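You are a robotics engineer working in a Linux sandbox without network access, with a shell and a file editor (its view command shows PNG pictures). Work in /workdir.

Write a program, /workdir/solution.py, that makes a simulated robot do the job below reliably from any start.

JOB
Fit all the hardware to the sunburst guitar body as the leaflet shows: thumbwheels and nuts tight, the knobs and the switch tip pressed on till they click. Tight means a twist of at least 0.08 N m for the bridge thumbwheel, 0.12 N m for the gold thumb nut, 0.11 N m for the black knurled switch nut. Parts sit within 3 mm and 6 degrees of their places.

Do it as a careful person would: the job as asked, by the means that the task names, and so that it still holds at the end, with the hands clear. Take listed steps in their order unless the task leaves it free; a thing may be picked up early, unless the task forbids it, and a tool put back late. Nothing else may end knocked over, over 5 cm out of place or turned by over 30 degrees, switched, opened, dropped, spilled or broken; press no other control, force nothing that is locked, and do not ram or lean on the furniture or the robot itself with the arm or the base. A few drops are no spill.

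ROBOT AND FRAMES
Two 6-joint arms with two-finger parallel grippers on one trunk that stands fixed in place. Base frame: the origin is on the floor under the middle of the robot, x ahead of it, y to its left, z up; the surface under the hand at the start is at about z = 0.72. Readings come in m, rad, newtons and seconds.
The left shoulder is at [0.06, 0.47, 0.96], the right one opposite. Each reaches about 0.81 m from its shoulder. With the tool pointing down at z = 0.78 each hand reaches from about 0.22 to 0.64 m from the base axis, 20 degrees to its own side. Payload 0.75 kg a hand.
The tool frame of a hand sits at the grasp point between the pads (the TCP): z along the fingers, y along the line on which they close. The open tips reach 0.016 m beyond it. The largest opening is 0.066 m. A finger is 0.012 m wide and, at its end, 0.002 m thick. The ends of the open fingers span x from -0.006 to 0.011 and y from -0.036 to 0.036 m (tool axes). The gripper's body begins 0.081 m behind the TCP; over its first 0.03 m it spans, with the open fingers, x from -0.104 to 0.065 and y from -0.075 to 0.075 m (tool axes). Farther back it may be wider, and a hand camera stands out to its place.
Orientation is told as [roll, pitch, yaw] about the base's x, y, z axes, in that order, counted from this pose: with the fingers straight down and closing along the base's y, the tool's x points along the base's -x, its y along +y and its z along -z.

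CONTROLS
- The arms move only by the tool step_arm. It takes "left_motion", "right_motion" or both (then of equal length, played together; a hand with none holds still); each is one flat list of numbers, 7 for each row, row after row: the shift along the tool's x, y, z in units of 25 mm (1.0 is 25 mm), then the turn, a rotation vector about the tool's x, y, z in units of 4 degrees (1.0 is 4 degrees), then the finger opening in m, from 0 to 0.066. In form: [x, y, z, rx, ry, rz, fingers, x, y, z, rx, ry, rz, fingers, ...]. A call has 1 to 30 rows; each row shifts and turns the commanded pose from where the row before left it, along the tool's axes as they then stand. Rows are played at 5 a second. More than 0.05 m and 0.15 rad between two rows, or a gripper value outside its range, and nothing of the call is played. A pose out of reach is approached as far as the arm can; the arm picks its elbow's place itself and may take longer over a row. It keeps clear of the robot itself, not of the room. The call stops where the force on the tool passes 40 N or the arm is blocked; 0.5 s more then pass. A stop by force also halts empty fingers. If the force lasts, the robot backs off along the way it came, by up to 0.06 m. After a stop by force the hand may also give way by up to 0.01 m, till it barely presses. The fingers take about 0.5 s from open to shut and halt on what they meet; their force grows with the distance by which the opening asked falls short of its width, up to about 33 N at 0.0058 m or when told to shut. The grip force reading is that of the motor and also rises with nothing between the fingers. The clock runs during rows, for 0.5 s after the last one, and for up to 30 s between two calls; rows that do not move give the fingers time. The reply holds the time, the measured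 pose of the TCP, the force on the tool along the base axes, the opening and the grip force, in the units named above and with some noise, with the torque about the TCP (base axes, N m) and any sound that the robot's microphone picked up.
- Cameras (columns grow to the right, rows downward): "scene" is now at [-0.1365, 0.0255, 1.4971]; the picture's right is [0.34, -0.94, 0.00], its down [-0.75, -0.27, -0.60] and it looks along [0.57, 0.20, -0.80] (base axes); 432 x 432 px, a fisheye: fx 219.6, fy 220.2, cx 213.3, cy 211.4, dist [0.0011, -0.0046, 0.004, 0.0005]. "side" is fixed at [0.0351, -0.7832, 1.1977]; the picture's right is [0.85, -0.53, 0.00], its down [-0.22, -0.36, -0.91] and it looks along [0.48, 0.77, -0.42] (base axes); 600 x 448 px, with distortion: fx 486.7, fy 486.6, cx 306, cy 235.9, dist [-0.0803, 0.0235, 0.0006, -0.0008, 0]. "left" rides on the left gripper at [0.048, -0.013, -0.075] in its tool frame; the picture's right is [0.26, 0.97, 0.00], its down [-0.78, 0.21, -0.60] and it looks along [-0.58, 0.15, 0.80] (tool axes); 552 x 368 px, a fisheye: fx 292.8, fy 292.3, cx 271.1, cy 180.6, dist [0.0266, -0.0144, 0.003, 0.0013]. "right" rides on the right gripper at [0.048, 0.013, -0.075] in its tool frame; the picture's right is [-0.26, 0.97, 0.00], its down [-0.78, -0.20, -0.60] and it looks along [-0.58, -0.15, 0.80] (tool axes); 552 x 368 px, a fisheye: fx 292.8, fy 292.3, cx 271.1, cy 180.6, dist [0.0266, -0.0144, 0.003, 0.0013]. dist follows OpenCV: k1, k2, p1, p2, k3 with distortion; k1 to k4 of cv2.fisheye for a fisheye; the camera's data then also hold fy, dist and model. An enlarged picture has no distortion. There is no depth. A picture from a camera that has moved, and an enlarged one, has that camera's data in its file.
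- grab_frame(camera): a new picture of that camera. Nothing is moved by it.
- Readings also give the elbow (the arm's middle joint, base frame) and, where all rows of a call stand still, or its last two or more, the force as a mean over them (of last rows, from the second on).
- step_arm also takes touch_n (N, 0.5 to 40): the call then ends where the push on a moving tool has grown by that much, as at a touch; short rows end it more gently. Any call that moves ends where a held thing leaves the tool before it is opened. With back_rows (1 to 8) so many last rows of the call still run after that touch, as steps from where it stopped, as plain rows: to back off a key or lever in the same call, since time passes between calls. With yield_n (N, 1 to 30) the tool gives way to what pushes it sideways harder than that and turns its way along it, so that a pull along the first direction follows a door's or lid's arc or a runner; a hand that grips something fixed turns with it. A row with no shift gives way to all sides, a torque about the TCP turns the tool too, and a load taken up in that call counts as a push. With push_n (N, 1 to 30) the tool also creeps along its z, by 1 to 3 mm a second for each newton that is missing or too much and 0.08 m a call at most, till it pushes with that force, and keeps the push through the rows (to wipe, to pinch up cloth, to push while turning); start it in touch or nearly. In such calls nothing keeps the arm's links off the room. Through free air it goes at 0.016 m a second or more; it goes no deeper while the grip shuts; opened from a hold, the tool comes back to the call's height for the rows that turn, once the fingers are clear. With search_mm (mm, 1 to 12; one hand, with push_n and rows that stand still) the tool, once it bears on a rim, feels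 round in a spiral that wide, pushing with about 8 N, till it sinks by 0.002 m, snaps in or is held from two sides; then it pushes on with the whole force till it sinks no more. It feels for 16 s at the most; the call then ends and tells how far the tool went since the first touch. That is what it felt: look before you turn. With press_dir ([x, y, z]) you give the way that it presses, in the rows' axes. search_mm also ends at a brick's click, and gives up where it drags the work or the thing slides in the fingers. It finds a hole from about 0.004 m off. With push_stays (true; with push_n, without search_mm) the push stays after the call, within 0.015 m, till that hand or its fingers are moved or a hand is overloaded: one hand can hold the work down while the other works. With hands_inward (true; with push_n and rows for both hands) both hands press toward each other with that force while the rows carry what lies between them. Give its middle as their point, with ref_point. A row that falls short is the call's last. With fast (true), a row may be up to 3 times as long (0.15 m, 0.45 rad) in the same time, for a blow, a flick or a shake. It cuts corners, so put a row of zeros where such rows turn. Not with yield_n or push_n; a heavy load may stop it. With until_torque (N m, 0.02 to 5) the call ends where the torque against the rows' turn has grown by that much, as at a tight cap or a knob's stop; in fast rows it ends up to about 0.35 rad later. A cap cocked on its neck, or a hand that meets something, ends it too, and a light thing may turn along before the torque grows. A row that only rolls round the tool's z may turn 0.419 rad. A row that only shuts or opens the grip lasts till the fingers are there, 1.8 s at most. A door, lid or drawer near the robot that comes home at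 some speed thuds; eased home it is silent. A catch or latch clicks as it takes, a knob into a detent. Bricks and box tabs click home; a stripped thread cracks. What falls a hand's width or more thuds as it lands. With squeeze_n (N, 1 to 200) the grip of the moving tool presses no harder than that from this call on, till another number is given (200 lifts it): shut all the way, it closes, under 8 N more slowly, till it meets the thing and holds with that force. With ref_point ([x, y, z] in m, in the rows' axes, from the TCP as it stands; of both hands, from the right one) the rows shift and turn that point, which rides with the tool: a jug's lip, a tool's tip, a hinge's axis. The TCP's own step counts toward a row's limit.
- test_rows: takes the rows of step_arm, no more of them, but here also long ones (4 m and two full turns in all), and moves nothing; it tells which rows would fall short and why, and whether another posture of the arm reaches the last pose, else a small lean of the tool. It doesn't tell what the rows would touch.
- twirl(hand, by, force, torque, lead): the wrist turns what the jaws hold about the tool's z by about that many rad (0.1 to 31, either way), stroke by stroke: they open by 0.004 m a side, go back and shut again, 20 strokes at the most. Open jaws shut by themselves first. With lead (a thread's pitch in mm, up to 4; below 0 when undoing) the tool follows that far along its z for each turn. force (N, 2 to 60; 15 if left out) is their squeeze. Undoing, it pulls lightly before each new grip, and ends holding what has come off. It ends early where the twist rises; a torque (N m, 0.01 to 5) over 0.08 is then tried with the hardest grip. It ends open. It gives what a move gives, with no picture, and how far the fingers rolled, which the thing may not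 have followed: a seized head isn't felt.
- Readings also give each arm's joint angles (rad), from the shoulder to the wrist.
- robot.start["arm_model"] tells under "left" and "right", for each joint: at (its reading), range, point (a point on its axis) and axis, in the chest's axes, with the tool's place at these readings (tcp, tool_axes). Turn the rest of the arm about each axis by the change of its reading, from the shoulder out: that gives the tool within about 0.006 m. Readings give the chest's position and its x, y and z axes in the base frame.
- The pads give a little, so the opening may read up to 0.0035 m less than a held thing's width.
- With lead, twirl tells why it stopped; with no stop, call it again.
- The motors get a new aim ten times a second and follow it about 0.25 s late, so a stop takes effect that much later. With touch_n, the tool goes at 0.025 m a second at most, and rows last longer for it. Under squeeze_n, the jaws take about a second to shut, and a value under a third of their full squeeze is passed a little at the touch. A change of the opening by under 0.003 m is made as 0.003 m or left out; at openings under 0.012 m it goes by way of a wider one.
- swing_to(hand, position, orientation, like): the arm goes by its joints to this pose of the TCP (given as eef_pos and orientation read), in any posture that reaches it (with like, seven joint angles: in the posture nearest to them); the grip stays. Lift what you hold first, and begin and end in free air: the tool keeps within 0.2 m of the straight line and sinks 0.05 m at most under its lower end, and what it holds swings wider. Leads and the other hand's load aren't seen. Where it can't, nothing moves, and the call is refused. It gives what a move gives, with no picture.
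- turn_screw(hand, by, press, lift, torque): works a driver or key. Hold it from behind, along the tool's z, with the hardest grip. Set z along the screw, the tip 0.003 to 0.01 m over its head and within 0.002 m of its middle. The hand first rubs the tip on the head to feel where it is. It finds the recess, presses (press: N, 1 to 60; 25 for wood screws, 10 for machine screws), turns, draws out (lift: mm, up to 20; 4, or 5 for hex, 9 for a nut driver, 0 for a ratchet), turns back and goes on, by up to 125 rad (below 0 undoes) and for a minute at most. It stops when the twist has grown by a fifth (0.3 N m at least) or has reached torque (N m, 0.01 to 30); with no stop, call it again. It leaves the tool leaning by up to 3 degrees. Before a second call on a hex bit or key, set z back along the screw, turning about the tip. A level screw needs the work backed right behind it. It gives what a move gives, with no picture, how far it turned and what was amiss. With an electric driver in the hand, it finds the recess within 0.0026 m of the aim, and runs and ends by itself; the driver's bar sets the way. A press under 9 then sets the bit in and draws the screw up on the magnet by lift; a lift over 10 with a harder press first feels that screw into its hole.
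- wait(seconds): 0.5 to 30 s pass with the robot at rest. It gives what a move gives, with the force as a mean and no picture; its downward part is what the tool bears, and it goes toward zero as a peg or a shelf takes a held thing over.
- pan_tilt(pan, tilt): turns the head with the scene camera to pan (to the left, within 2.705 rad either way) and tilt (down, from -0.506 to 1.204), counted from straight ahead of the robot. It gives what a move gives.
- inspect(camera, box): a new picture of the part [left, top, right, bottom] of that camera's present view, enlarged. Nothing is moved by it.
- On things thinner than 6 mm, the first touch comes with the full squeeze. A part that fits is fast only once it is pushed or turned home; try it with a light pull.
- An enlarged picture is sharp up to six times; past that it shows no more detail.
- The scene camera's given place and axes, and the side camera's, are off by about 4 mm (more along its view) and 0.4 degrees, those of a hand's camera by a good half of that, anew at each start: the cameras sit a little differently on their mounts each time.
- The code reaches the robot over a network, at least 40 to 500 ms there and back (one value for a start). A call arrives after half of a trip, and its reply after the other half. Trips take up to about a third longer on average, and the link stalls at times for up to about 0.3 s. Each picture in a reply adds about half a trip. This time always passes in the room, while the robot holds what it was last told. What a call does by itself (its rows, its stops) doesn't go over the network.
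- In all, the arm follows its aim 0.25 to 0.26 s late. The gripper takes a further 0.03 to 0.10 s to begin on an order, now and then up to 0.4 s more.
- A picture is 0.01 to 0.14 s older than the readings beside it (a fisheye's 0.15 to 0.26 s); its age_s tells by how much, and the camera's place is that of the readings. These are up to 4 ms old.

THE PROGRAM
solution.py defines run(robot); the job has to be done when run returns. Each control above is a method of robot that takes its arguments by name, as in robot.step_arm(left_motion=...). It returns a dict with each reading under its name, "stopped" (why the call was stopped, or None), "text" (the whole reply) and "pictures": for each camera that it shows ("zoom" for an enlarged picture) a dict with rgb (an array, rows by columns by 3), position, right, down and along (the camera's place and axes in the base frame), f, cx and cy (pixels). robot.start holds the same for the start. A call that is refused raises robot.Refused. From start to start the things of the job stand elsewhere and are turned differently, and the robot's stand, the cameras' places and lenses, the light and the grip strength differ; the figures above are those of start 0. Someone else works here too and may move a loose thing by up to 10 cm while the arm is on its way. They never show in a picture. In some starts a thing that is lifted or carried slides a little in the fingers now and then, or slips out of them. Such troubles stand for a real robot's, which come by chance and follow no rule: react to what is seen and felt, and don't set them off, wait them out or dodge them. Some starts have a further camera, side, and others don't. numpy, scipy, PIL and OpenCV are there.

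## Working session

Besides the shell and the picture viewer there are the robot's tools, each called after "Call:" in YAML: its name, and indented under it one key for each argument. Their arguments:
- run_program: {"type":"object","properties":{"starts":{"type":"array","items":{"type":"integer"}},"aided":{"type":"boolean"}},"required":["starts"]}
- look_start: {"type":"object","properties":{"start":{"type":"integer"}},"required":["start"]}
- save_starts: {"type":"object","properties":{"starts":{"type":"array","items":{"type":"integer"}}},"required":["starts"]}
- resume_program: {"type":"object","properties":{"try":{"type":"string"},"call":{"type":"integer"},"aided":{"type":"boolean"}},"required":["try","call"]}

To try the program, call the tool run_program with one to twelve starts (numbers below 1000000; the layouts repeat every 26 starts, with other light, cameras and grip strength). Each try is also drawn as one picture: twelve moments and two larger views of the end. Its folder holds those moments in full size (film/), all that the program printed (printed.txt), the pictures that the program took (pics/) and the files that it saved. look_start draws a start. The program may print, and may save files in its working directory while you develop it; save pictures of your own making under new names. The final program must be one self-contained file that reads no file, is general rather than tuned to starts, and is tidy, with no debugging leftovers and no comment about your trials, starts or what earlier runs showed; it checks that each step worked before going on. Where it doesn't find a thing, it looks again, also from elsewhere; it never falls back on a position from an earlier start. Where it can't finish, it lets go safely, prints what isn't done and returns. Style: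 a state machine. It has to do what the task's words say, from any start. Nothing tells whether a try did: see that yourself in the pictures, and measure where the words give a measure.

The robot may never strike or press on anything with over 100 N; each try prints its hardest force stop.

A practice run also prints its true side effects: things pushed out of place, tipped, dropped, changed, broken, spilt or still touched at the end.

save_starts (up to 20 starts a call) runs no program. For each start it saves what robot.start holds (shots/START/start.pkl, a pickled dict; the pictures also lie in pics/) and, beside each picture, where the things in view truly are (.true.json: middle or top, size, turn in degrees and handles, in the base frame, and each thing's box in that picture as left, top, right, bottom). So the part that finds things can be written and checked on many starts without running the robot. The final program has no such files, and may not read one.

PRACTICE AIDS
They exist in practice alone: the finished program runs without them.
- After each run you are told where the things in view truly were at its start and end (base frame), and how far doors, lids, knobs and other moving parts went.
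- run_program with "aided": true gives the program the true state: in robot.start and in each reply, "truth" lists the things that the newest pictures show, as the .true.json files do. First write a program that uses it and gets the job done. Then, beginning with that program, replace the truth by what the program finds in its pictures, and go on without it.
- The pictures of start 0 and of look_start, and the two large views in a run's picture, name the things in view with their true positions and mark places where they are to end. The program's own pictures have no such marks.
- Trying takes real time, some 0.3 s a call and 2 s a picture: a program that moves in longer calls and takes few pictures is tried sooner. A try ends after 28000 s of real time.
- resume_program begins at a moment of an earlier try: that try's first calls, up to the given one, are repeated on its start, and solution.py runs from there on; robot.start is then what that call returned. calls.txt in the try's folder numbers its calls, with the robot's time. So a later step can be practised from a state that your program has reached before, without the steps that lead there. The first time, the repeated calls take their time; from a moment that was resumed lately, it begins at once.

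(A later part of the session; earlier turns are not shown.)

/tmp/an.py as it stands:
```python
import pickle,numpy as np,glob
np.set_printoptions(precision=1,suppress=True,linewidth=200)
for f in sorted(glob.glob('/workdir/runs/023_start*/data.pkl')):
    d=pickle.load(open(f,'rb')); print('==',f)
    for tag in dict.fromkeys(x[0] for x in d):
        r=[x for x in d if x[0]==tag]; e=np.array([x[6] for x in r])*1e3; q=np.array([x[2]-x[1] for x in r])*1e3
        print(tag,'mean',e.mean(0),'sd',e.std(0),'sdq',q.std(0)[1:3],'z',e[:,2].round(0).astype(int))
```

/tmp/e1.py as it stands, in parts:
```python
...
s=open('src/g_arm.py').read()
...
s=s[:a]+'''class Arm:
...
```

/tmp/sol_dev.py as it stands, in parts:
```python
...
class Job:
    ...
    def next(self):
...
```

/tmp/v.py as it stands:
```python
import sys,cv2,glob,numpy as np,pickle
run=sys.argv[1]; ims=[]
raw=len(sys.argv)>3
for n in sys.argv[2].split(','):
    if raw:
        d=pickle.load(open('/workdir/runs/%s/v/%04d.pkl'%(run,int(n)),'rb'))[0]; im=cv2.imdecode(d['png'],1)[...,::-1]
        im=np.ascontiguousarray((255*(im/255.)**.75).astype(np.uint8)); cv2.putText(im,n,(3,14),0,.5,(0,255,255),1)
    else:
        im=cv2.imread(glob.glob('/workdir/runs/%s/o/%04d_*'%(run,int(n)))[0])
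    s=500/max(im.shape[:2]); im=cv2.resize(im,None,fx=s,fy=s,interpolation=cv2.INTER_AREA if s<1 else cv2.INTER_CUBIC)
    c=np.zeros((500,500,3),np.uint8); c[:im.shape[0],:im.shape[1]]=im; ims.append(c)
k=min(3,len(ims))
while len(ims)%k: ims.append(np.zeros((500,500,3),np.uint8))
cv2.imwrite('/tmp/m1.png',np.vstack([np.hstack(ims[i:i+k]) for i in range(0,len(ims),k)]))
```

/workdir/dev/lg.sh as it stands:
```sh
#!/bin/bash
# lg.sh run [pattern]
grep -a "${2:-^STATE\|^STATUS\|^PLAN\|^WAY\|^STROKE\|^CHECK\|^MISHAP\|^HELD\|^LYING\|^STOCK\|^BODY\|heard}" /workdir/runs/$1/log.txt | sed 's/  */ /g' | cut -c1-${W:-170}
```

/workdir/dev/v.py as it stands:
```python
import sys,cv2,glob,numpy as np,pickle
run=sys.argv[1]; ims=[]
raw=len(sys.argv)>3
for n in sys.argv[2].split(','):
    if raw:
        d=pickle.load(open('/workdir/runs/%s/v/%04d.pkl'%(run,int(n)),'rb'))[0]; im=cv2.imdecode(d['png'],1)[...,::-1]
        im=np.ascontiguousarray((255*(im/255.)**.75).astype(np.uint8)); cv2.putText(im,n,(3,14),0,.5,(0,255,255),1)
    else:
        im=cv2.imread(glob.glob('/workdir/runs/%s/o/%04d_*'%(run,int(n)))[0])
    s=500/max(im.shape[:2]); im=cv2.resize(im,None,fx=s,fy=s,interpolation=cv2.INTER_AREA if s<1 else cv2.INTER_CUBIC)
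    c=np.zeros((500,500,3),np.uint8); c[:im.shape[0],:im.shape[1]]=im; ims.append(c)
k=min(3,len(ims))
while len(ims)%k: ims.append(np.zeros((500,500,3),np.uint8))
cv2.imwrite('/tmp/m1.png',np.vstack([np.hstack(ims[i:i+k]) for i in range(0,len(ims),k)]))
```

Call:
run_program:
  starts: [39,36]

```text
start 39: the program ran to its end; ended at 285 s after 164 calls; force stops 0; side effects: none; picture: runs/023_start39/film.png
truly, at the start (base frame, m): cream twin-coil pickup middle [0.563, 0.253, 0.742], turned -126.0 degrees; pickup ring middle [0.59, 0.368, 0.733], turned -90.0 degrees; black twin-coil pickup middle [0.452, 0.296, 0.742], turned 75.0 degrees; pickup ring middle [0.475, 0.368, 0.733], turned -90.0 degrees; narrow copper coil middle [0.323, 0.283, 0.742], turned 69.0 degrees; white coil cover middle [0.336, 0.386, 0.736], turned 43.0 degrees; six-saddle bridge middle [0.592, -0.327, 0.736], turned -88.0 degrees; gold tailpiece middle [0.57, -0.415, 0.735], turned -90.0 degrees; cream switch washer middle [0.385, -0.305, 0.738], turned -90.0 degrees; barrel jack middle [0.419, -0.494, 0.729], turned 167.0 degrees; bridge thumbwheel middle [0.373, -0.342, 0.732], turned 161.0 degrees; gold thumb nut middle [0.599, -0.362, 0.735], turned 103.0 degrees; bridge thumbwheel middle [0.287, -0.385, 0.723], turned -81.0 degrees; gold thumb nut middle [0.474, -0.445, 0.735], turned -42.0 degrees; amber speed knob middle [0.528, -0.37, 0.736], turned 87.0 degrees; amber speed knob middle [0.335, -0.401, 0.736], turned -90.0 degrees
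truly, at the end (base frame, m): cream twin-coil pickup middle [0.563, 0.253, 0.742], turned -126.0 degrees; pickup ring middle [0.59, 0.368, 0.733], turned -90.0 degrees; black twin-coil pickup middle [0.452, 0.296, 0.742], turned 75.0 degrees; pickup ring middle [0.475, 0.368, 0.733], turned -90.0 degrees; narrow copper coil middle [0.323, 0.283, 0.742], turned 69.0 degrees; white coil cover middle [0.336, 0.386, 0.736], turned 43.0 degrees; six-saddle bridge middle [0.592, -0.327, 0.736], turned -88.0 degrees; gold tailpiece middle [0.57, -0.415, 0.735], turned -90.0 degrees; cream switch washer middle [0.385, -0.305, 0.738], turned -90.0 degrees; barrel jack middle [0.419, -0.494, 0.729], turned 167.0 degrees; bridge thumbwheel middle [0.373, -0.342, 0.732], turned 161.0 degrees; gold thumb nut middle [0.599, -0.362, 0.735], turned 103.0 degrees; bridge thumbwheel middle [0.287, -0.385, 0.723], turned -81.0 degrees; gold thumb nut middle [0.474, -0.445, 0.735], turned -42.0 degrees; amber speed knob middle [0.528, -0.37, 0.736], turned 87.0 degrees; amber speed knob middle [0.335, -0.401, 0.736], turned -90.0 degrees

start 36: the program ran to its end; ended at 283 s after 164 calls; force stops 0; side effects: none; picture: runs/023_start36/film.png
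truly, at the start (base frame, m): cream twin-coil pickup middle [0.516, 0.392, 0.742], turned -91.0 degrees; pickup ring middle [0.54, 0.468, 0.733], turned -90.0 degrees; black twin-coil pickup middle [0.398, 0.362, 0.742], turned -81.0 degrees; pickup ring middle [0.403, 0.47, 0.733], turned 166.0 degrees; narrow copper coil middle [0.323, 0.407, 0.742], turned 174.0 degrees; white coil cover middle [0.267, 0.379, 0.736], turned 42.0 degrees; six-saddle bridge middle [0.483, -0.262, 0.736], turned -112.0 degrees; gold tailpiece middle [0.52, -0.315, 0.735], turned -90.0 degrees; cream switch washer middle [0.335, -0.205, 0.738], turned -90.0 degrees; barrel jack middle [0.337, -0.366, 0.743], turned -168.0 degrees; bridge thumbwheel middle [0.409, -0.251, 0.732], turned 102.0 degrees; gold thumb nut middle [0.238, -0.265, 0.726], turned -126.0 degrees; bridge thumbwheel middle [0.447, -0.208, 0.732], turned -12.0 degrees; gold thumb nut middle [0.299, -0.333, 0.735], turned -27.0 degrees; amber speed knob middle [0.285, -0.205, 0.736], turned -90.0 degrees; amber speed knob middle [0.229, -0.199, 0.732], turned -88.0 degrees
truly, at the end (base frame, m): cream twin-coil pickup middle [0.516, 0.392, 0.742], turned -91.0 degrees; pickup ring middle [0.54, 0.468, 0.733], turned -90.0 degrees; black twin-coil pickup middle [0.398, 0.362, 0.742], turned -81.0 degrees; pickup ring middle [0.403, 0.47, 0.733], turned 166.0 degrees; narrow copper coil middle [0.323, 0.407, 0.742], turned 174.0 degrees; white coil cover middle [0.267, 0.379, 0.736], turned 42.0 degrees; six-saddle bridge middle [0.483, -0.262, 0.736], turned -112.0 degrees; gold tailpiece middle [0.52, -0.315, 0.735], turned -90.0 degrees; cream switch washer middle [0.335, -0.205, 0.738], turned -90.0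 degrees; barrel jack middle [0.337, -0.366, 0.743], turned -168.0 degrees; bridge thumbwheel middle [0.409, -0.251, 0.732], turned 102.0 degrees; gold thumb nut middle [0.238, -0.265, 0.726], turned -126.0 degrees; bridge thumbwheel middle [0.447, -0.208, 0.732], turned -12.0 degrees; gold thumb nut middle [0.299, -0.333, 0.735], turned -27.0 degrees; amber speed knob middle [0.285, -0.205, 0.736], turned -90.0 degrees; amber speed knob middle [0.229, -0.199, 0.732], turned -88.0 degrees
```

```bash
python3 /tmp/an.py
```

```text
== /workdir/runs/023_start36/data.pkl
('up', 'one') mean [1.2 0.8 3.9] sd [0.6 0.5 1.4] sdq [4.  9.7] z [6 3 3 5 4 2 5 5 4 6 3 4 3 6 2 2]
('down', 'one') mean [0.7 0.6 0.9] sd [0.8 0.4 1.8] sdq [3.6 8.9] z [ 0  2  3  2  3  1  4 -2  0  3  0  2  0  0  1 -3]
('up', 'one0') mean [0.6 0.2 1.1] sd [0.7 0.5 2.6] sdq [ 3.9 12.4] z [ 2 -7  1  2  2  0  3  3  1  6  4  1  0  1  1  0]
('down', 'one0') mean [0.2 0.2 0.4] sd [0.7 0.5 1.6] sdq [3.2 8.3] z [ 1  1  1  2  1 -1  2 -1  2  2  2  1 -3  1 -1 -3]
('up', 'one4') mean [ 0.1  0.1 -0.4] sd [0.8 0.7 4. ] sdq [ 3.5 10. ] z [ 1  0  2  4  1 -1  1  2  2  3  3 -9 -8 -7  1 -1]
('down', 'one4') mean [-0.3 -0.1 -2.5] sd [0.6 0.5 1.5] sdq [ 3.5 10.2] z [-1 -1 -4 -1 -3 -3 -1 -1 -5 -2 -3 -6 -1 -1 -4 -2]
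('up', 'ten') mean [1.6 0.9 1.2] sd [0.7 0.5 1.9] sdq [ 5.3 13.4] z [ 2 -1 -1  4  3  1  1 -1  0 -1  5  2  0  3  3  0]
('down', 'ten') mean [ 0.9  1.1 -1.9] sd [0.6 0.5 1.3] sdq [4.8 8.5] z [-3 -1 -3 -3 -2 -1 -1 -4  0 -1  0 -4 -1 -4 -3 -1]
('up', 'three') mean [2.6 1.9 2.9] sd [0.6 0.4 2.1] sdq [ 3.8 10.8] z [ 1  4  3  7  4  1  0  3 -1  5  3  4  6  1  4  1]
('down', 'three') mean [ 1.9  1.7 -1.6] sd [0.5 0.5 1.9] sdq [4.1 6.4] z [-3 -1 -1  1  0 -2  0 -5  0  0  0 -2 -5  0 -4 -3]
== /workdir/runs/023_start39/data.pkl
('up', 'one') mean [1.2 1.4 2.1] sd [1.6 1.2 6.7] sdq [ 9.6 25.6] z [-1  8  0 -3 -4 17  7 -3 17 -6 -2 -2 -3  3  5  2]
('down', 'one') mean [1.7 1.6 1.3] sd [1.1 0.9 4.4] sdq [ 8.7 16. ] z [ 4  5 -6 -4 -3 11  3  7 -2  0  2 -2 -2  2  5  3]
('up', 'one0') mean [1.2 0.4 2.1] sd [1.2 1.  3.9] sdq [ 4.2 14.5] z [ 4 -1  3  1  3  5 -4 -2  4  3 13  2  4 -1  4 -3]
('down', 'one0') mean [1.7 0.4 3.7] sd [1.1 1.2 4. ] sdq [ 5.4 16.3] z [ 2  7  5  2 -2  4 -2  0  2 12  8  1  6  3  1 11]
('up', 'one4') mean [1.8 1.  4.4] sd [1.  1.4 4.4] sdq [ 4.  14.4] z [ 9  1  1  1 -3  0  3 11 14  6  2  4  4  8  8  1]
('down', 'one4') mean [2.3 1.4 5. ] sd [1.2 1.3 5.3] sdq [ 6.  12.7] z [-3  1  0  0  1  2 10  7  7 15  9 11  8 12  2 -1]
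('up', 'ten') mean [-2.3 -1.3 -1.7] sd [2.6 2.1 3.4] sdq [21.6 50.1] z [ 9 -2  2  0 -1  0 -1 -4 -1 -3 -3 -2 -5 -5 -5 -4]
('down', 'ten') mean [-2.4 -2.2 -4.8] sd [2.2 1.8 1.9] sdq [19.  39.8] z [-1 -5 -2 -4 -6 -9 -5 -4 -5 -3 -5 -4 -6 -6 -6 -6]
('up', 'three') mean [-7.1 -5.1 -5.6] sd [0.8 0.7 0.9] sdq [ 6.2 12. ] z [-4 -5 -7 -7 -6 -7 -6 -5 -6 -5 -6 -6 -4 -5 -5 -6]
('down', 'three') mean [-6.2 -5.  -6.3] sd [1.  0.7 0.7] sdq [ 6.  10.6] z [-7 -6 -5 -6 -6 -6 -6 -7 -7 -5 -6 -6 -7 -6 -6 -6]
```

```bash
cd /workdir && python3 - <<'E'
import glob,re
for d in sorted(glob.glob('runs/021_start*')):
    seq=[];name=''
    for l in open(d+'/log.txt',errors='ignore'):
        m=re.match(r'STATE NEXT (.*?) tries',l)
        if m:
            if seq:
                k=next((i for i,s in enumerate(seq) if s[1]!='free' and s[2]>seq[-1][2]-1.5),len(seq))
                print(d[-2:],m[1],len(seq),'lost',sum(s[1]=='lost' for s in seq[:k]),'stiff',sum(s[1]=='stiff' for s in seq[:k]),'|',' '.join('%s%.0f@%.2f'%(s[1][0],s[0],s[2]) for s in seq[max(0,k-2):]),seq[-1][3])
            seq=[]
        m=re.match(r'STROKE (\S+) of \S+ (\w+) turns (\S+).*seen (.*)',l)
        if m: seq.append((float(m[1]),m[2],float(m[3]),m[4]))
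E
```

```text
28 thumbwheel 7 lost 0 stiff 0 | f282@2.03 f277@2.80 s83@3.03 s6@3.05 s6@3.07 [4.1 3.1 5. ]
28 thumbwheel 11 lost 0 stiff 0 | f134@2.80 f54@2.95 s9@2.98 s3@2.98 s5@3.00 [3.3 2.9 2.4]
28 switch nut 12 lost 0 stiff 0 | f100@5.68 f100@5.95 s41@6.07 s17@6.11 s16@6.16 [2.9 2.5 2. ]
29 switch nut 35 lost 2 stiff 0 | f55@6.26 f54@6.41 s18@6.46 l40@6.57 f39@6.68 s13@6.72 [2.5 2.  2.1]
30 thumb nut 20 lost 0 stiff 0 | f132@5.79 f54@5.94 s7@5.96 s2@5.97 s4@5.98 [16.4 16.1 15.8]
30 thumb nut 29 lost 1 stiff 0 | f55@5.91 f55@6.07 s21@6.12 s15@6.17 f39@6.28 s2@6.28 [15.4 15.5 15.4]
32 switch nut 41 lost 1 stiff 0 | f55@6.01 f54@6.16 l55@6.31 s2@6.32 s15@6.36 [3.  2.8 2.7]
33 thumb nut 12 lost 0 stiff 0 | f151@5.90 f99@6.18 s24@6.24 s10@6.27 s4@6.28 [16.4 16.1 15.8]
33 thumb nut 12 lost 0 stiff 0 | f151@5.90 f100@6.18 s34@6.27 s4@6.28 s4@6.29 [16.6 16.1 15.8]
35 switch nut 39 lost 0 stiff 0 | f55@5.82 f54@5.97 s26@6.05 s22@6.11 s33@6.20 [2.9 2.2 2.1]
37 thumbwheel 11 lost 0 stiff 0 | f125@2.44 f125@2.79 s11@2.82 s1@2.83 s2@2.83 [2.9 2.5 2.4]
37 thumbwheel 18 lost 0 stiff 0 | f72@2.80 f55@2.95 s15@2.99 s9@3.02 s9@3.04 [2.8 1.6 2.1]
38 thumbwheel 8 lost 0 stiff 0 | f216@2.35 f162@2.80 s87@3.04 s11@3.07 s11@3.10 [3.4 2.8 2.9]
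38 thumbwheel 16 lost 0 stiff 0 | f55@3.10 f54@3.25 s12@3.29 s6@3.30 s6@3.32 [3.2 2.7 2.5]
38 switch nut 27 lost 0 stiff 0 | f55@5.94 f54@6.09 s1@6.09 s18@6.14 s16@6.18 [2.8 2.5 2.2]
39 thumb nut 13 lost 0 stiff 0 | f115@5.90 f99@6.17 s17@6.22 s38@6.33 f38@6.43 s37@6.54 [16.3 15.6 15.6]
39 thumb nut 12 lost 0 stiff 0 | f288@5.51 f139@5.90 s97@6.17 f38@6.27 s26@6.35 s27@6.42 [16.2 16.1 15.3]
56 switch nut 29 lost 0 stiff 0 | f55@5.86 f54@6.01 s18@6.06 s7@6.08 s7@6.10 [2.6 2.4 2.1]
61 thumbwheel 12 lost 0 stiff 0 | f80@2.80 f54@2.95 s17@3.00 s1@3.00 s4@3.01 [3.  2.7 2.5]
61 thumbwheel 15 lost 0 stiff 0 | f90@2.57 f82@2.80 s22@2.86 s17@2.91 s23@2.97 [3.  2.3 2.3]
```

```bash
cd /workdir && for s in 32 35 ; do echo == $s; W=150 dev/lg.sh 021_start$s | sed -n '/STATE PLAN switch tip/,/STATE NEXT switch tip/p' | sed 's/ real .*cpu/ cpu/' | cut -c1-150 | head -70; done
```

```text
== 32
STATE PLAN switch tip tries 0 cpu 60.6 pic 110
STOCK 19 cream pickup boa [ 91 312 1] 0 q0.60; switch tip boa [ 134 -278 5] 89 q0.68
PLAN none [ 134.4 -277.7 5. ]
STATE SEARCH switch tip tries 1 cpu 65.4 pic 114
STOCK 19 cream pickup boa [ 91 312 1] 0 q0.60; switch tip boa [ 134 -278 5] 89 q0.68
STOCK 19 cream pickup boa [ 91 312 1] 0 q0.60; switch tip boa [ 134 -277 5] 88 q0.68
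STATE PLAN switch tip tries 1 cpu 76.5 pic 122
PLAN none [ 134.1 -277.5 5. ]
STATE SEARCH switch tip tries 2 cpu 76.8 pic 122
STOCK 19 cream pickup boa [ 91 312 1] 0 q0.60; switch tip boa [ 134 -278 5] 89 q0.66
STOCK 19 cream pickup boa [ 91 312 1] 0 q0.60; switch tip boa [ 134 -278 5] 89 q0.68
STATE PLAN switch tip tries 2 cpu 87.9 pic 130
PLAN none [ 134.1 -277.6 5. ]
STATE SEARCH switch tip tries 3 cpu 88.3 pic 130
STOCK 19 cream pickup boa [ 91 312 1] 0 q0.60; switch tip boa [ 134 -278 5] 89 q0.68
STOCK 19 cream pickup boa [ 91 312 1] 0 q0.60; switch tip boa [ 134 -278 5] 89 q0.68
STATE PLAN switch tip tries 3 cpu 100 pic 138
PLAN none [ 134. -277.6 5. ]
STATE SEARCH switch tip tries 4 cpu 101 pic 138
STOCK 19 cream pickup boa [ 91 312 1] 0 q0.60; switch tip boa [ 134 -278 5] 89 q0.64
STOCK 19 cream pickup boa [ 91 312 1] 0 q0.60; switch tip boa [ 134 -278 5] 89 q0.68
STATE PLAN switch tip tries 4 cpu 111 pic 146
PLAN none [ 134. -277.6 5. ]
STATE SEARCH switch tip tries 5 cpu 112 pic 146
STOCK 19 cream pickup boa [ 91 312 1] 0 q0.60; switch tip boa [ 134 -278 5] 89 q0.68
STOCK 19 cream pickup boa [ 91 312 1] 0 q0.60; switch tip boa [ 134 -278 5] 88 q0.68
STATE PLAN switch tip tries 5 cpu 123 pic 154
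PLAN none [ 134.1 -277.6 5. ]
STATE SEARCH switch tip tries 6 cpu 123 pic 154
STOCK 19 cream pickup boa [ 91 312 1] 0 q0.60; switch tip boa [ 134 -278 5] 89 q0.66
STOCK 19 cream pickup boa [ 91 312 1] 0 q0.60; switch tip boa [ 134 -278 5] 89 q0.67
STATE PLAN switch tip tries 6 cpu 135 pic 162
PLAN none [ 134. -277.6 5. ]
STATE SEARCH switch tip tries 7 cpu 136 pic 162
STOCK 19 cream pickup boa [ 91 312 1] 0 q0.60; switch tip boa [ 134 -278 5] 89 q0.68
STOCK 19 cream pickup boa [ 91 312 1] 0 q0.60; switch tip boa [ 134 -277 5] 88 q0.69
STATE PLAN switch tip tries 7 cpu 148 pic 170
PLAN none [ 134.3 -277.4 5. ]
STATE SEARCH switch tip tries 8 cpu 149 pic 170
STOCK 19 cream pickup boa [ 91 312 1] 0 q0.60; switch tip boa [ 134 -278 5] 89 q0.67
STOCK 19 cream pickup boa [ 91 312 1] 0 q0.60; switch tip boa [ 134 -278 5] 89 q0.67
STATE PLAN switch tip tries 8 cpu 161 pic 178
PLAN none [ 133.9 -277.7 5. ]
STATE SEARCH switch tip tries 9 cpu 162 pic 178
STOCK 19 cream pickup boa [ 91 312 1] 0 q0.60; switch tip boa [ 134 -278 5] 89 q0.68
STOCK 19 cream pickup boa [ 91 312 1] 0 q0.60; switch tip boa [ 134 -278 5] 88 q0.68
STATE PLAN switch tip tries 9 cpu 175 pic 186
PLAN none [ 134.1 -277.6 5. ]
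STATE SEARCH switch tip tries 10 cpu 175 pic 186
STOCK 19 cream pickup boa [ 91 312 1] 0 q0.60; switch tip boa [ 134 -278 5] 89 q0.63
STOCK 19 cream pickup boa [ 91 312 1] 0 q0.60; switch tip boa [ 134 -278 5] 88 q0.69
STATE PLAN switch tip tries 10 cpu 188 pic 194
PLAN none [ 134. -277.6 5. ]
STATE SEARCH switch tip tries 11 cpu 188 pic 194
STOCK 19 cream pickup boa [ 91 312 1] 0 q0.60; switch tip boa [ 134 -278 5] 89 q0.62
STOCK 19 cream pickup boa [ 91 312 1] 0 q0.60; switch tip boa [ 134 -278 5] 88 q0.67
STATE PLAN switch tip tries 11 cpu 201 pic 202
PLAN none [ 134.1 -277.7 5. ]
STATE SEARCH switch tip tries 12 cpu 202 pic 202
STOCK 19 cream pickup boa [ 91 312 1] 0 q0.60; switch tip boa [ 134 -278 5] 89 q0.67
STOCK 19 cream pickup boa [ 91 312 1] 0 q0.60; switch tip boa [ 134 -278 5] 88 q0.69
STATE PLAN switch tip tries 12 cpu 214 pic 210
PLAN none [ 134. -277.7 5. ]
STATE SEARCH switch tip tries 13 cpu 214 pic 210
STOCK 19 cream pickup boa [ 91 312 1] 0 q0.60; switch tip boa [ 134 -278 5] 89 q0.66
STOCK 19 cream pickup boa [ 91 312 1] 0 q0.60; switch tip boa [ 134 -278 5] 88 q0.68
STATE PLAN switch tip tries 13 cpu 226 pic 218
PLAN none [ 133.9 -277.7 5. ]
STATE SEARCH switch tip tries 14 cpu 226 pic 218
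STOCK 19 cream pickup boa [ 91 312 1] 0 q0.60; switch tip boa [ 134 -278 5] 89 q0.64
== 35
STATE PLAN switch tip tries 0 cpu 94.7 pic 255
STOCK 20 switch tip boa [-186 -363 -4] 89 q0.87
PLAN switch tip right from board [-186.5 -362.5 -4. ] lean 89.4 cost 0.00256 16.4 tilt 90 exact False skew 0 gap 29 arc 0
STATE PICK switch tip tries 1 cpu 97.5 pic 259
LYING switch tip board True 1.07 [0.3 0.1 0.4 5.1 0.8 4. ]
STATE CARRY switch tip tries 1 cpu 98.1 pic 263
STATUS xyz [-266.6 -278.3 -18.1] axis [-10.4 56.3] yaw -78.9 q 0.288
HELD 16.3 [-0.7 0.3 -1.8 9.4 0. -9.3] 0.288
WAY board 0.571 13.9 [-109.7 -370.6 5. ]
STATE PLAN switch tip tries 1 cpu 98.7 pic 266
PLAN switch tip right from board [-109.7 -370.6 5. ] lean 90 cost 3.06 10.9 tilt 48 exact True skew 0 gap 22 arc 0
STATE PICK switch tip tries 2 cpu 99.3 pic 266
LYING switch tip board True 1 [ 0.7 0.6 1.2 -6.2 3.5 -36.8]
STATE CARRY switch tip tries 2 cpu 99.9 pic 270
STATUS xyz [-190.3 -284.6 -10.9] axis [-28.6 -49.6] yaw 59.6 q 0.625
HELD 8.6 [ -1.2 -0.1 -0.1 20.8 -18. -23. ] 0.625
WAY goal 7.19 0 [ 86.2 -90.9 20.5]
STATE INSERT switch tip tries 2 cpu 100 pic 271
STATUS xyz [-0.4 -0.1 42.3] axis [ 0.1 -0.9] yaw 45.2 q 0.722
STATUS xyz [ 0.9 -0.9 29.1] axis [ 0.1 -0.3] yaw 44.6 q 0.435
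STATUS xyz [ 0.8 0.9 22.3] axis [-0.8 -0.3] yaw 45.2 q 0.605
STATUS xyz [ 2. 1. 22.9] axis [-0.4 -0.7] yaw 44.9 q 0.613
STATUS xyz [ 0.9 0.5 22.1] axis [-0.2 -0.6] yaw 44.7 q 0.624
STATUS xyz [ 2. 0.4 22.7] axis [-0.6 -0.7] yaw 44.9 q 0.641
STATUS xyz [ 0.5 0.3 22.5] axis [-0.8 -0.2] yaw 44.8 q 0.622
STATUS xyz [ 3.1 1.4 22.8] axis [-0.6 -0.6] yaw 44.8 q 0.586
STATUS xyz [ 0.6 -2. 22.8] axis [-0.3 -0.1] yaw 45 q 0.706
STATUS xyz [ 1. 1.6 22.9] axis [-0.7 -0.3] yaw 44.6 q 0.655
STATUS xyz [ 1.7 1. 22.4] axis [-0.5 -0.2] yaw 45 q 0.692
STATUS xyz [ 0.2 0.8 23.4] axis [-0.3 -0.3] yaw 45 q 0.683
STATUS xyz [ 2.7 2.1 22.9] axis [-0.4 -0.3] yaw 44.8 q 0.636
STATUS xyz [ 1.6 0.5 22.8] axis [-0.5 -0.8] yaw 44.8 q 0.639
MISHAP INSERT the part does not find its seat
STATE RECOVER switch tip tries 3 cpu 105 pic 299
STATE CARRY switch tip tries 3 cpu 105 pic 301
STATUS xyz [ 0.9 0.2 53.3] axis [-0.1 -1.2] yaw 44.4 q 0.642
HELD 8.6 [ -0.5 0.2 0.7 -2.7 -62.7 -0.2] 0.642
WAY goal 6.03 0 [ 86.2 -90.9 20.5]
STATE INSERT switch tip tries 3 cpu 105 pic 302
STATUS xyz [ 1.1 0.3 44.6] axis [-0.5 -0.3] yaw 29.8 q 0.601
STATUS xyz [ 0. 0.6 30.1] axis [0.1 0.1] yaw 30 q 0.542
STATUS xyz [ 0.6 0.4 22.6] axis [-0.2 -0.2] yaw 29.9 q 0.696
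STATUS xyz [ 0.9 0.6 22.2] axis [-0.2 -0.2] yaw 30.1 q 0.689
STATUS xyz [ 0.8 0.5 22.2] axis [ 0. -0.] yaw 30.1 q 0.713
STATUS xyz [ 1. 0.6 22.4] axis [-0.4 -0.4] yaw 30 q 0.698
STATUS xyz [-0.2 0.5 23.3] axis [-0.4 -0.2] yaw 30.1 q 0.671
STATUS xyz [ 1.7 0.8 23. ] axis [-0.2 -0.3] yaw 30.1 q 0.677
STATUS xyz [ 1.4 0.8 22. ] axis [-0. -0.] yaw 30.2 q 0.698
```

```bash
cd /workdir && sed -n '/STATE INSERT switch tip/,$p' runs/021_start35/log.txt | sed 's/  */ /g' | grep -v "^picture" | cut -c1-140 | head -64; grep -n "def tip_shape" -A14 src/d_models.py;  grep -n "def fittings_shape" -A24 src/d_models.py; python3 dev/v.py 021_start35 273,275,277,281,285,289
```

```text
STATE INSERT switch tip tries 2 real 2829 cpu 100 pic 271
R t 1103 rows 33 miss [ -4.2 -25.9 -0.6 70. 109.1 -127. ] F [-7.9 -4. 1.9] Mz 0.04 gap 8.6 grip 32.8 
R t 1104 rows 33 miss [ 0.1 -1.4 1. -2.5 -13.8 0.3] F [-7.5 -3.2 1.9] Mz 0.06 gap 8.6 grip 33.3 
R t 1106 rows 1 miss [-0.5 -0.6 -0.2 6.9 2.9 -1.9] F [-8.3 -4. 1.8] Mz -0.08 gap 8.6 grip 32.9 
 update 272 doubt 7.01 hw 0.46/1453 fit 0.60/340 body 0.75/418 by [ 0.3 -0.4 0. ] [-0.1 -0.2 -0.3]
 update 273 doubt 0.659 hw 0.63/1383 fit 0.56/364 body 0.70/540 by [0. 0.2 0.1] [-0. -0. 0.]
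 update 273 doubt 1.54 part 0.89/110 by [-0.1 0. -0. ] [ 0.1 -0.5 -0. ]
STATUS xyz [-0.4 -0.1 42.3] axis [ 0.1 -0.9] yaw 45.2 q 0.722
R t 1108 rows 4 miss [ 0.4 -0.9 0.3 3.2 5.6 -8.3] F [-7.8 -3.5 1.6] Mz 0.05 gap 8.6 grip 33.2 
 update 274 doubt 3.82 hw 0.48/1873 fit 0.60/288 body 0.70/415 by [-0.2 -0. 0.2] [-0. 0. -0.1]
 update 275 doubt 0.846 hw 0.51/1701 fit 0.67/436 body 0.68/519 by [0. 0.1 0.1] [-0. -0. 0.]
 update 275 doubt 1.77 part 0.60/132 by [ 0.1 -0.1 -0. ] [-0.1 -0.3 0. ]
STATUS xyz [ 0.9 -0.9 29.1] axis [ 0.1 -0.3] yaw 44.6 q 0.435
R t 1109 rows 2 miss [ 0.6 -0.2 0.3 0.3 -3.2 0.9] F [-7.5 -3.4 2.5] Mz 0.00 gap 8.6 grip 32.7 
R t 1111 rows 6 touch [ 0.5 0.5 2.3 2.3 -4.3 3.1] F [-11.3 -5.7 6.9] Mz 0.10 gap 8.6 grip 33.2 
 update 276 doubt 3.98 hw 0.50/2047 fit 0.60/243 body 0.71/388 by [ 0. -0.3 0.1] [-0. 0. -0.1]
 update 277 doubt 1.05 hw 0.45/1879 fit 0.70/346 body 0.73/497 by [-0. 0.1 0.1] [-0. -0. 0.]
 update 277 doubt 1.95 part 0.77/147 by [0.1 0. 0. ] [-0.3 -0.4 0. ]
STATUS xyz [ 0.8 0.9 22.3] axis [-0.8 -0.3] yaw 45.2 q 0.605
R t 1113 rows 2 miss [-0.4 0.5 -0.6 -3.5 0.6 3.7] F [ 0.4 0.1 -3.9] Mz -0.09 gap 8.6 grip 33.1 
R t 1117 rows 19 touch [ 1.6 0.8 4. 5.3 -3.8 -0.4] F [-0.7 -1.6 5.6] Mz 0.13 gap 8.6 grip 32.9 
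 update 278 doubt 5.09 hw 0.50/1986 fit 0.61/252 body 0.71/393 by [-0.3 -0. 0.1] [-0.1 -0. 0. ]
 update 279 doubt 1.01 hw 0.46/1872 fit 0.69/365 body 0.70/497 by [0. 0. 0.1] [-0. -0. 0.]
 update 279 doubt 1.82 part 0.78/143 by [ 0.1 -0. -0.1] [ 0.1 -0.4 -0. ]
STATUS xyz [ 2. 1. 22.9] axis [-0.4 -0.7] yaw 44.9 q 0.613
R t 1119 rows 2 miss [ 1.2 -0.1 1.3 2.7 -4.1 -4.2] F [10.3 4.1 -4.6] Mz -0.07 gap 8.6 grip 32.6 
R t 1121 rows 7 touch [ 0.7 0.3 2.4 4.6 -1. -5.9] F [-0.7 -0.1 2.7] Mz 0.09 gap 8.6 grip 33.4 
 update 280 doubt 4.37 hw 0.51/2019 fit 0.63/240 body 0.74/386 by [ 0. -0.2 0.1] [-0. -0. -0.]
 update 281 doubt 1.07 hw 0.46/1903 fit 0.68/331 body 0.73/494 by [0. 0.1 0.1] [-0. -0. 0.]
 update 281 doubt 1.87 part 0.79/149 by [ 0.1 -0. -0. ] [ 0.1 -0.3 -0. ]
STATUS xyz [ 0.9 0.5 22.1] axis [-0.2 -0.6] yaw 44.7 q 0.624
R t 1123 rows 2 miss [-1.2 0.2 -1.3 -0.7 7.4 1.1] F [ 1. -0.3 -3.5] Mz -0.08 gap 8.6 grip 33 
R t 1128 rows 19 touch [ 1.8 0.2 3.7 6.9 -6.8 -1.5] F [-2.6 -1.6 5.4] Mz -0.06 gap 8.6 grip 33.4 
 update 282 doubt 4.87 hw 0.51/1983 fit 0.62/248 body 0.68/389 by [ 0. -0.2 0.2] [-0. 0. -0.]
 update 283 doubt 1.02 hw 0.47/1880 fit 0.67/353 body 0.69/500 by [0. 0.1 0.1] [-0. -0. 0.]
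 update 283 doubt 1.76 part 0.81/145 by [ 0. -0. -0.] [ 0.1 -0.4 -0. ]
STATUS xyz [ 2. 0.4 22.7] axis [-0.6 -0.7] yaw 44.9 q 0.641
R t 1129 rows 2 miss [-0.3 -0.8 -1.7 -2.3 7.3 -0.2] F [ 5.5 3. -4.1] Mz -0.09 gap 8.6 grip 32.9 
R t 1131 rows 5 touch [ 1.2 -0. 2.9 -2.3 -7.8 -2. ] F [ 0.7 -0.7 3.2] Mz 0.09 gap 8.6 grip 32.1 
 update 284 doubt 5.01 hw 0.52/2064 fit 0.61/240 body 0.71/375 by [-0.2 -0.3 0.2] [-0.1 0. 0. ]
 update 285 doubt 1.05 hw 0.47/1906 fit 0.67/334 body 0.71/492 by [0. 0.1 0.1] [-0. -0. 0.]
 update 285 doubt 1.78 part 0.78/150 by [0.1 0.1 0. ] [-0.1 -0.5 0. ]
STATUS xyz [ 0.5 0.3 22.5] axis [-0.8 -0.2] yaw 44.8 q 0.622
R t 1133 rows 2 miss [ 0.3 0.4 1.1 3.1 -2.2 1.9] F [-9.6 -4.3 2. ] Mz -0.08 gap 8.6 grip 32.7 
R t 1137 rows 20 touch [ 1.8 0.7 3.8 7.8 -9.4 -2.5] F [-3. -1.2 4.1] Mz 0.02 gap 8.6 grip 33.2 
 update 286 doubt 4.74 hw 0.53/1989 fit 0.62/256 body 0.69/388 by [-0.3 -0.1 0.2] [-0.1 0. 0.1]
 update 287 doubt 0.994 hw 0.51/1891 fit 0.69/369 body 0.69/496 by [0. 0. 0.1] [-0. -0. 0.]
 update 287 doubt 1.67 part 0.74/143 by [ 0. -0. 0.] [-0. -0.1 0. ]
STATUS xyz [ 3.1 1.4 22.8] axis [-0.6 -0.6] yaw 44.8 q 0.586
R t 1139 rows 4 miss [ 1.4 -1.3 -0.3 4.3 -2. -4.3] F [ 9.5 3.9 -4.7] Mz -0.06 gap 8.6 grip 32.9 
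R t 1142 rows 7 touch [ 1. -1.1 3.5 1.1 -7. 0.8] F [-6.4 -3.4 4.4] Mz 0.10 gap 8.6 grip 32.9 
 update 288 doubt 4.18 hw 0.53/2060 fit 0.57/241 body 0.70/382 by [ 0.1 -0.1 0.2] [-0. -0. 0.]
 update 289 doubt 1.06 hw 0.46/1911 fit 0.67/349 body 0.69/510 by [0.1 0. 0.1] [-0. -0. 0.]
 update 289 doubt 1.75 part 0.86/145 by [-0. 0. 0.] [ 0. 0. -0.]
STATUS xyz [ 0.6 -2. 22.8] axis [-0.3 -0.1] yaw 45 q 0.706
R t 1143 rows 2 miss [-0. -0.1 0.3 -1.3 0.9 3. ] F [ 4.1 1.3 -4.4] Mz 0.01 gap 8.6 grip 32.7 
R t 1148 rows 20 touch [ 1. 0.8 3.7 1.9 -11.1 -5.7] F [-3.1 -1.7 5.4] Mz -0.02 gap 8.6 grip 33 
 update 290 doubt 4.67 hw 0.53/2013 fit 0.61/249 body 0.69/375 by [-0.2 0. 0. ] [-0. -0. 0.]
 update 291 doubt 1.02 hw 0.49/1907 fit 0.68/359 body 0.72/489 by [0. 0.1 0.1] [-0. -0. 0.]
 update 291 doubt 1.68 part 0.81/147 by [ 0. -0. -0.] [ 0. -0.2 -0. ]
STATUS xyz [ 1. 1.6 22.9] axis [-0.7 -0.3] yaw 44.6 q 0.655
R t 1150 rows 2 miss [-0.1 0.8 -0.5 0.1 -4.8 -0.5] F [ 0.2 -0.6 -4.3] Mz -0.11 gap 8.6 grip 33.4 
R t 1152 rows 6 touch [ 0.7 1. 3.1 0.9 -7.9 0.9] F [-12.5 -5.8 5.1] Mz -0.06 gap 8.6 grip 33.1 
 update 292 doubt 4.16 hw 0.52/2047 fit 0.61/248 body 0.69/373 by [-0. -0.3 -0. ] [-0.1 0. 0. ]
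139:def tip_shape():
140-    shape = Shape(0.7)
141-    shape.cylinder(5, 0, 17, CREAM, CREAM, rounding=4.7)
142-    return shape
143-
144-
145-def knob_shape(colour):
146-    shape = Shape(1.0)
147-    shape.cylinder(11.9, 0, 15.2, colour, colour, rounding=2.9, hole=(ROUND, 6))
148-    shape.circle(6, 15.3)
149-    shape.paint_level(ROUND, 6, 15.3, GOLD)
150-    shape.paint_level(ROUND, 11.9, 0, colour, facing=-1)
151-    return shape
152-
153-
106:def fittings_shape():
107-    """What stands on the bare body: posts, studs, pot shafts and the switch."""
108-    shape = Shape(step=1.0)
109-    for at in POSTS:
110-        shape.cylinder(4.5, 0, 1.8, at=at)
111-        shape.cylinder(2.5, 1.8, 8.1, at=at, foot=False)
112-        shape.cylinder(2.0, 8.1, 21.1, at=at, chamfer=0.8, foot=False)
113-    for at in STUDS:
114-        shape.cylinder(6.95, 0, 2.7, at=at)
115-        shape.cylinder(3.0, 2.7, 22.1, at=at, chamfer=1.0, foot=False)
116-    for at in POTS:
117-        shape.prism(polygon_core(6.6, 6, at), 0, 0, 1.4)
118-        shape.cylinder(3.0, 1.4, 13.2, at=at, chamfer=0.7, foot=False)
119-    shape.cylinder(5.5, 0, 9.1, at=SWITCH, chamfer=1.0)
120-    shape.cylinder(2.0, 9.1, 23.1, at=SWITCH, chamfer=0.8, foot=False)
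121-    return shape
122-
123-
124-def ring_nut_shape(radius, height, bore, side, top):
125-    shape = Shape(0.8)
126-    shape.cylinder(radius, 0, height, side, top, hole=(ROUND, bore), mirror=side is None)
127-    shape.circle(bore, height)
128-    return shape
129-
130-
```

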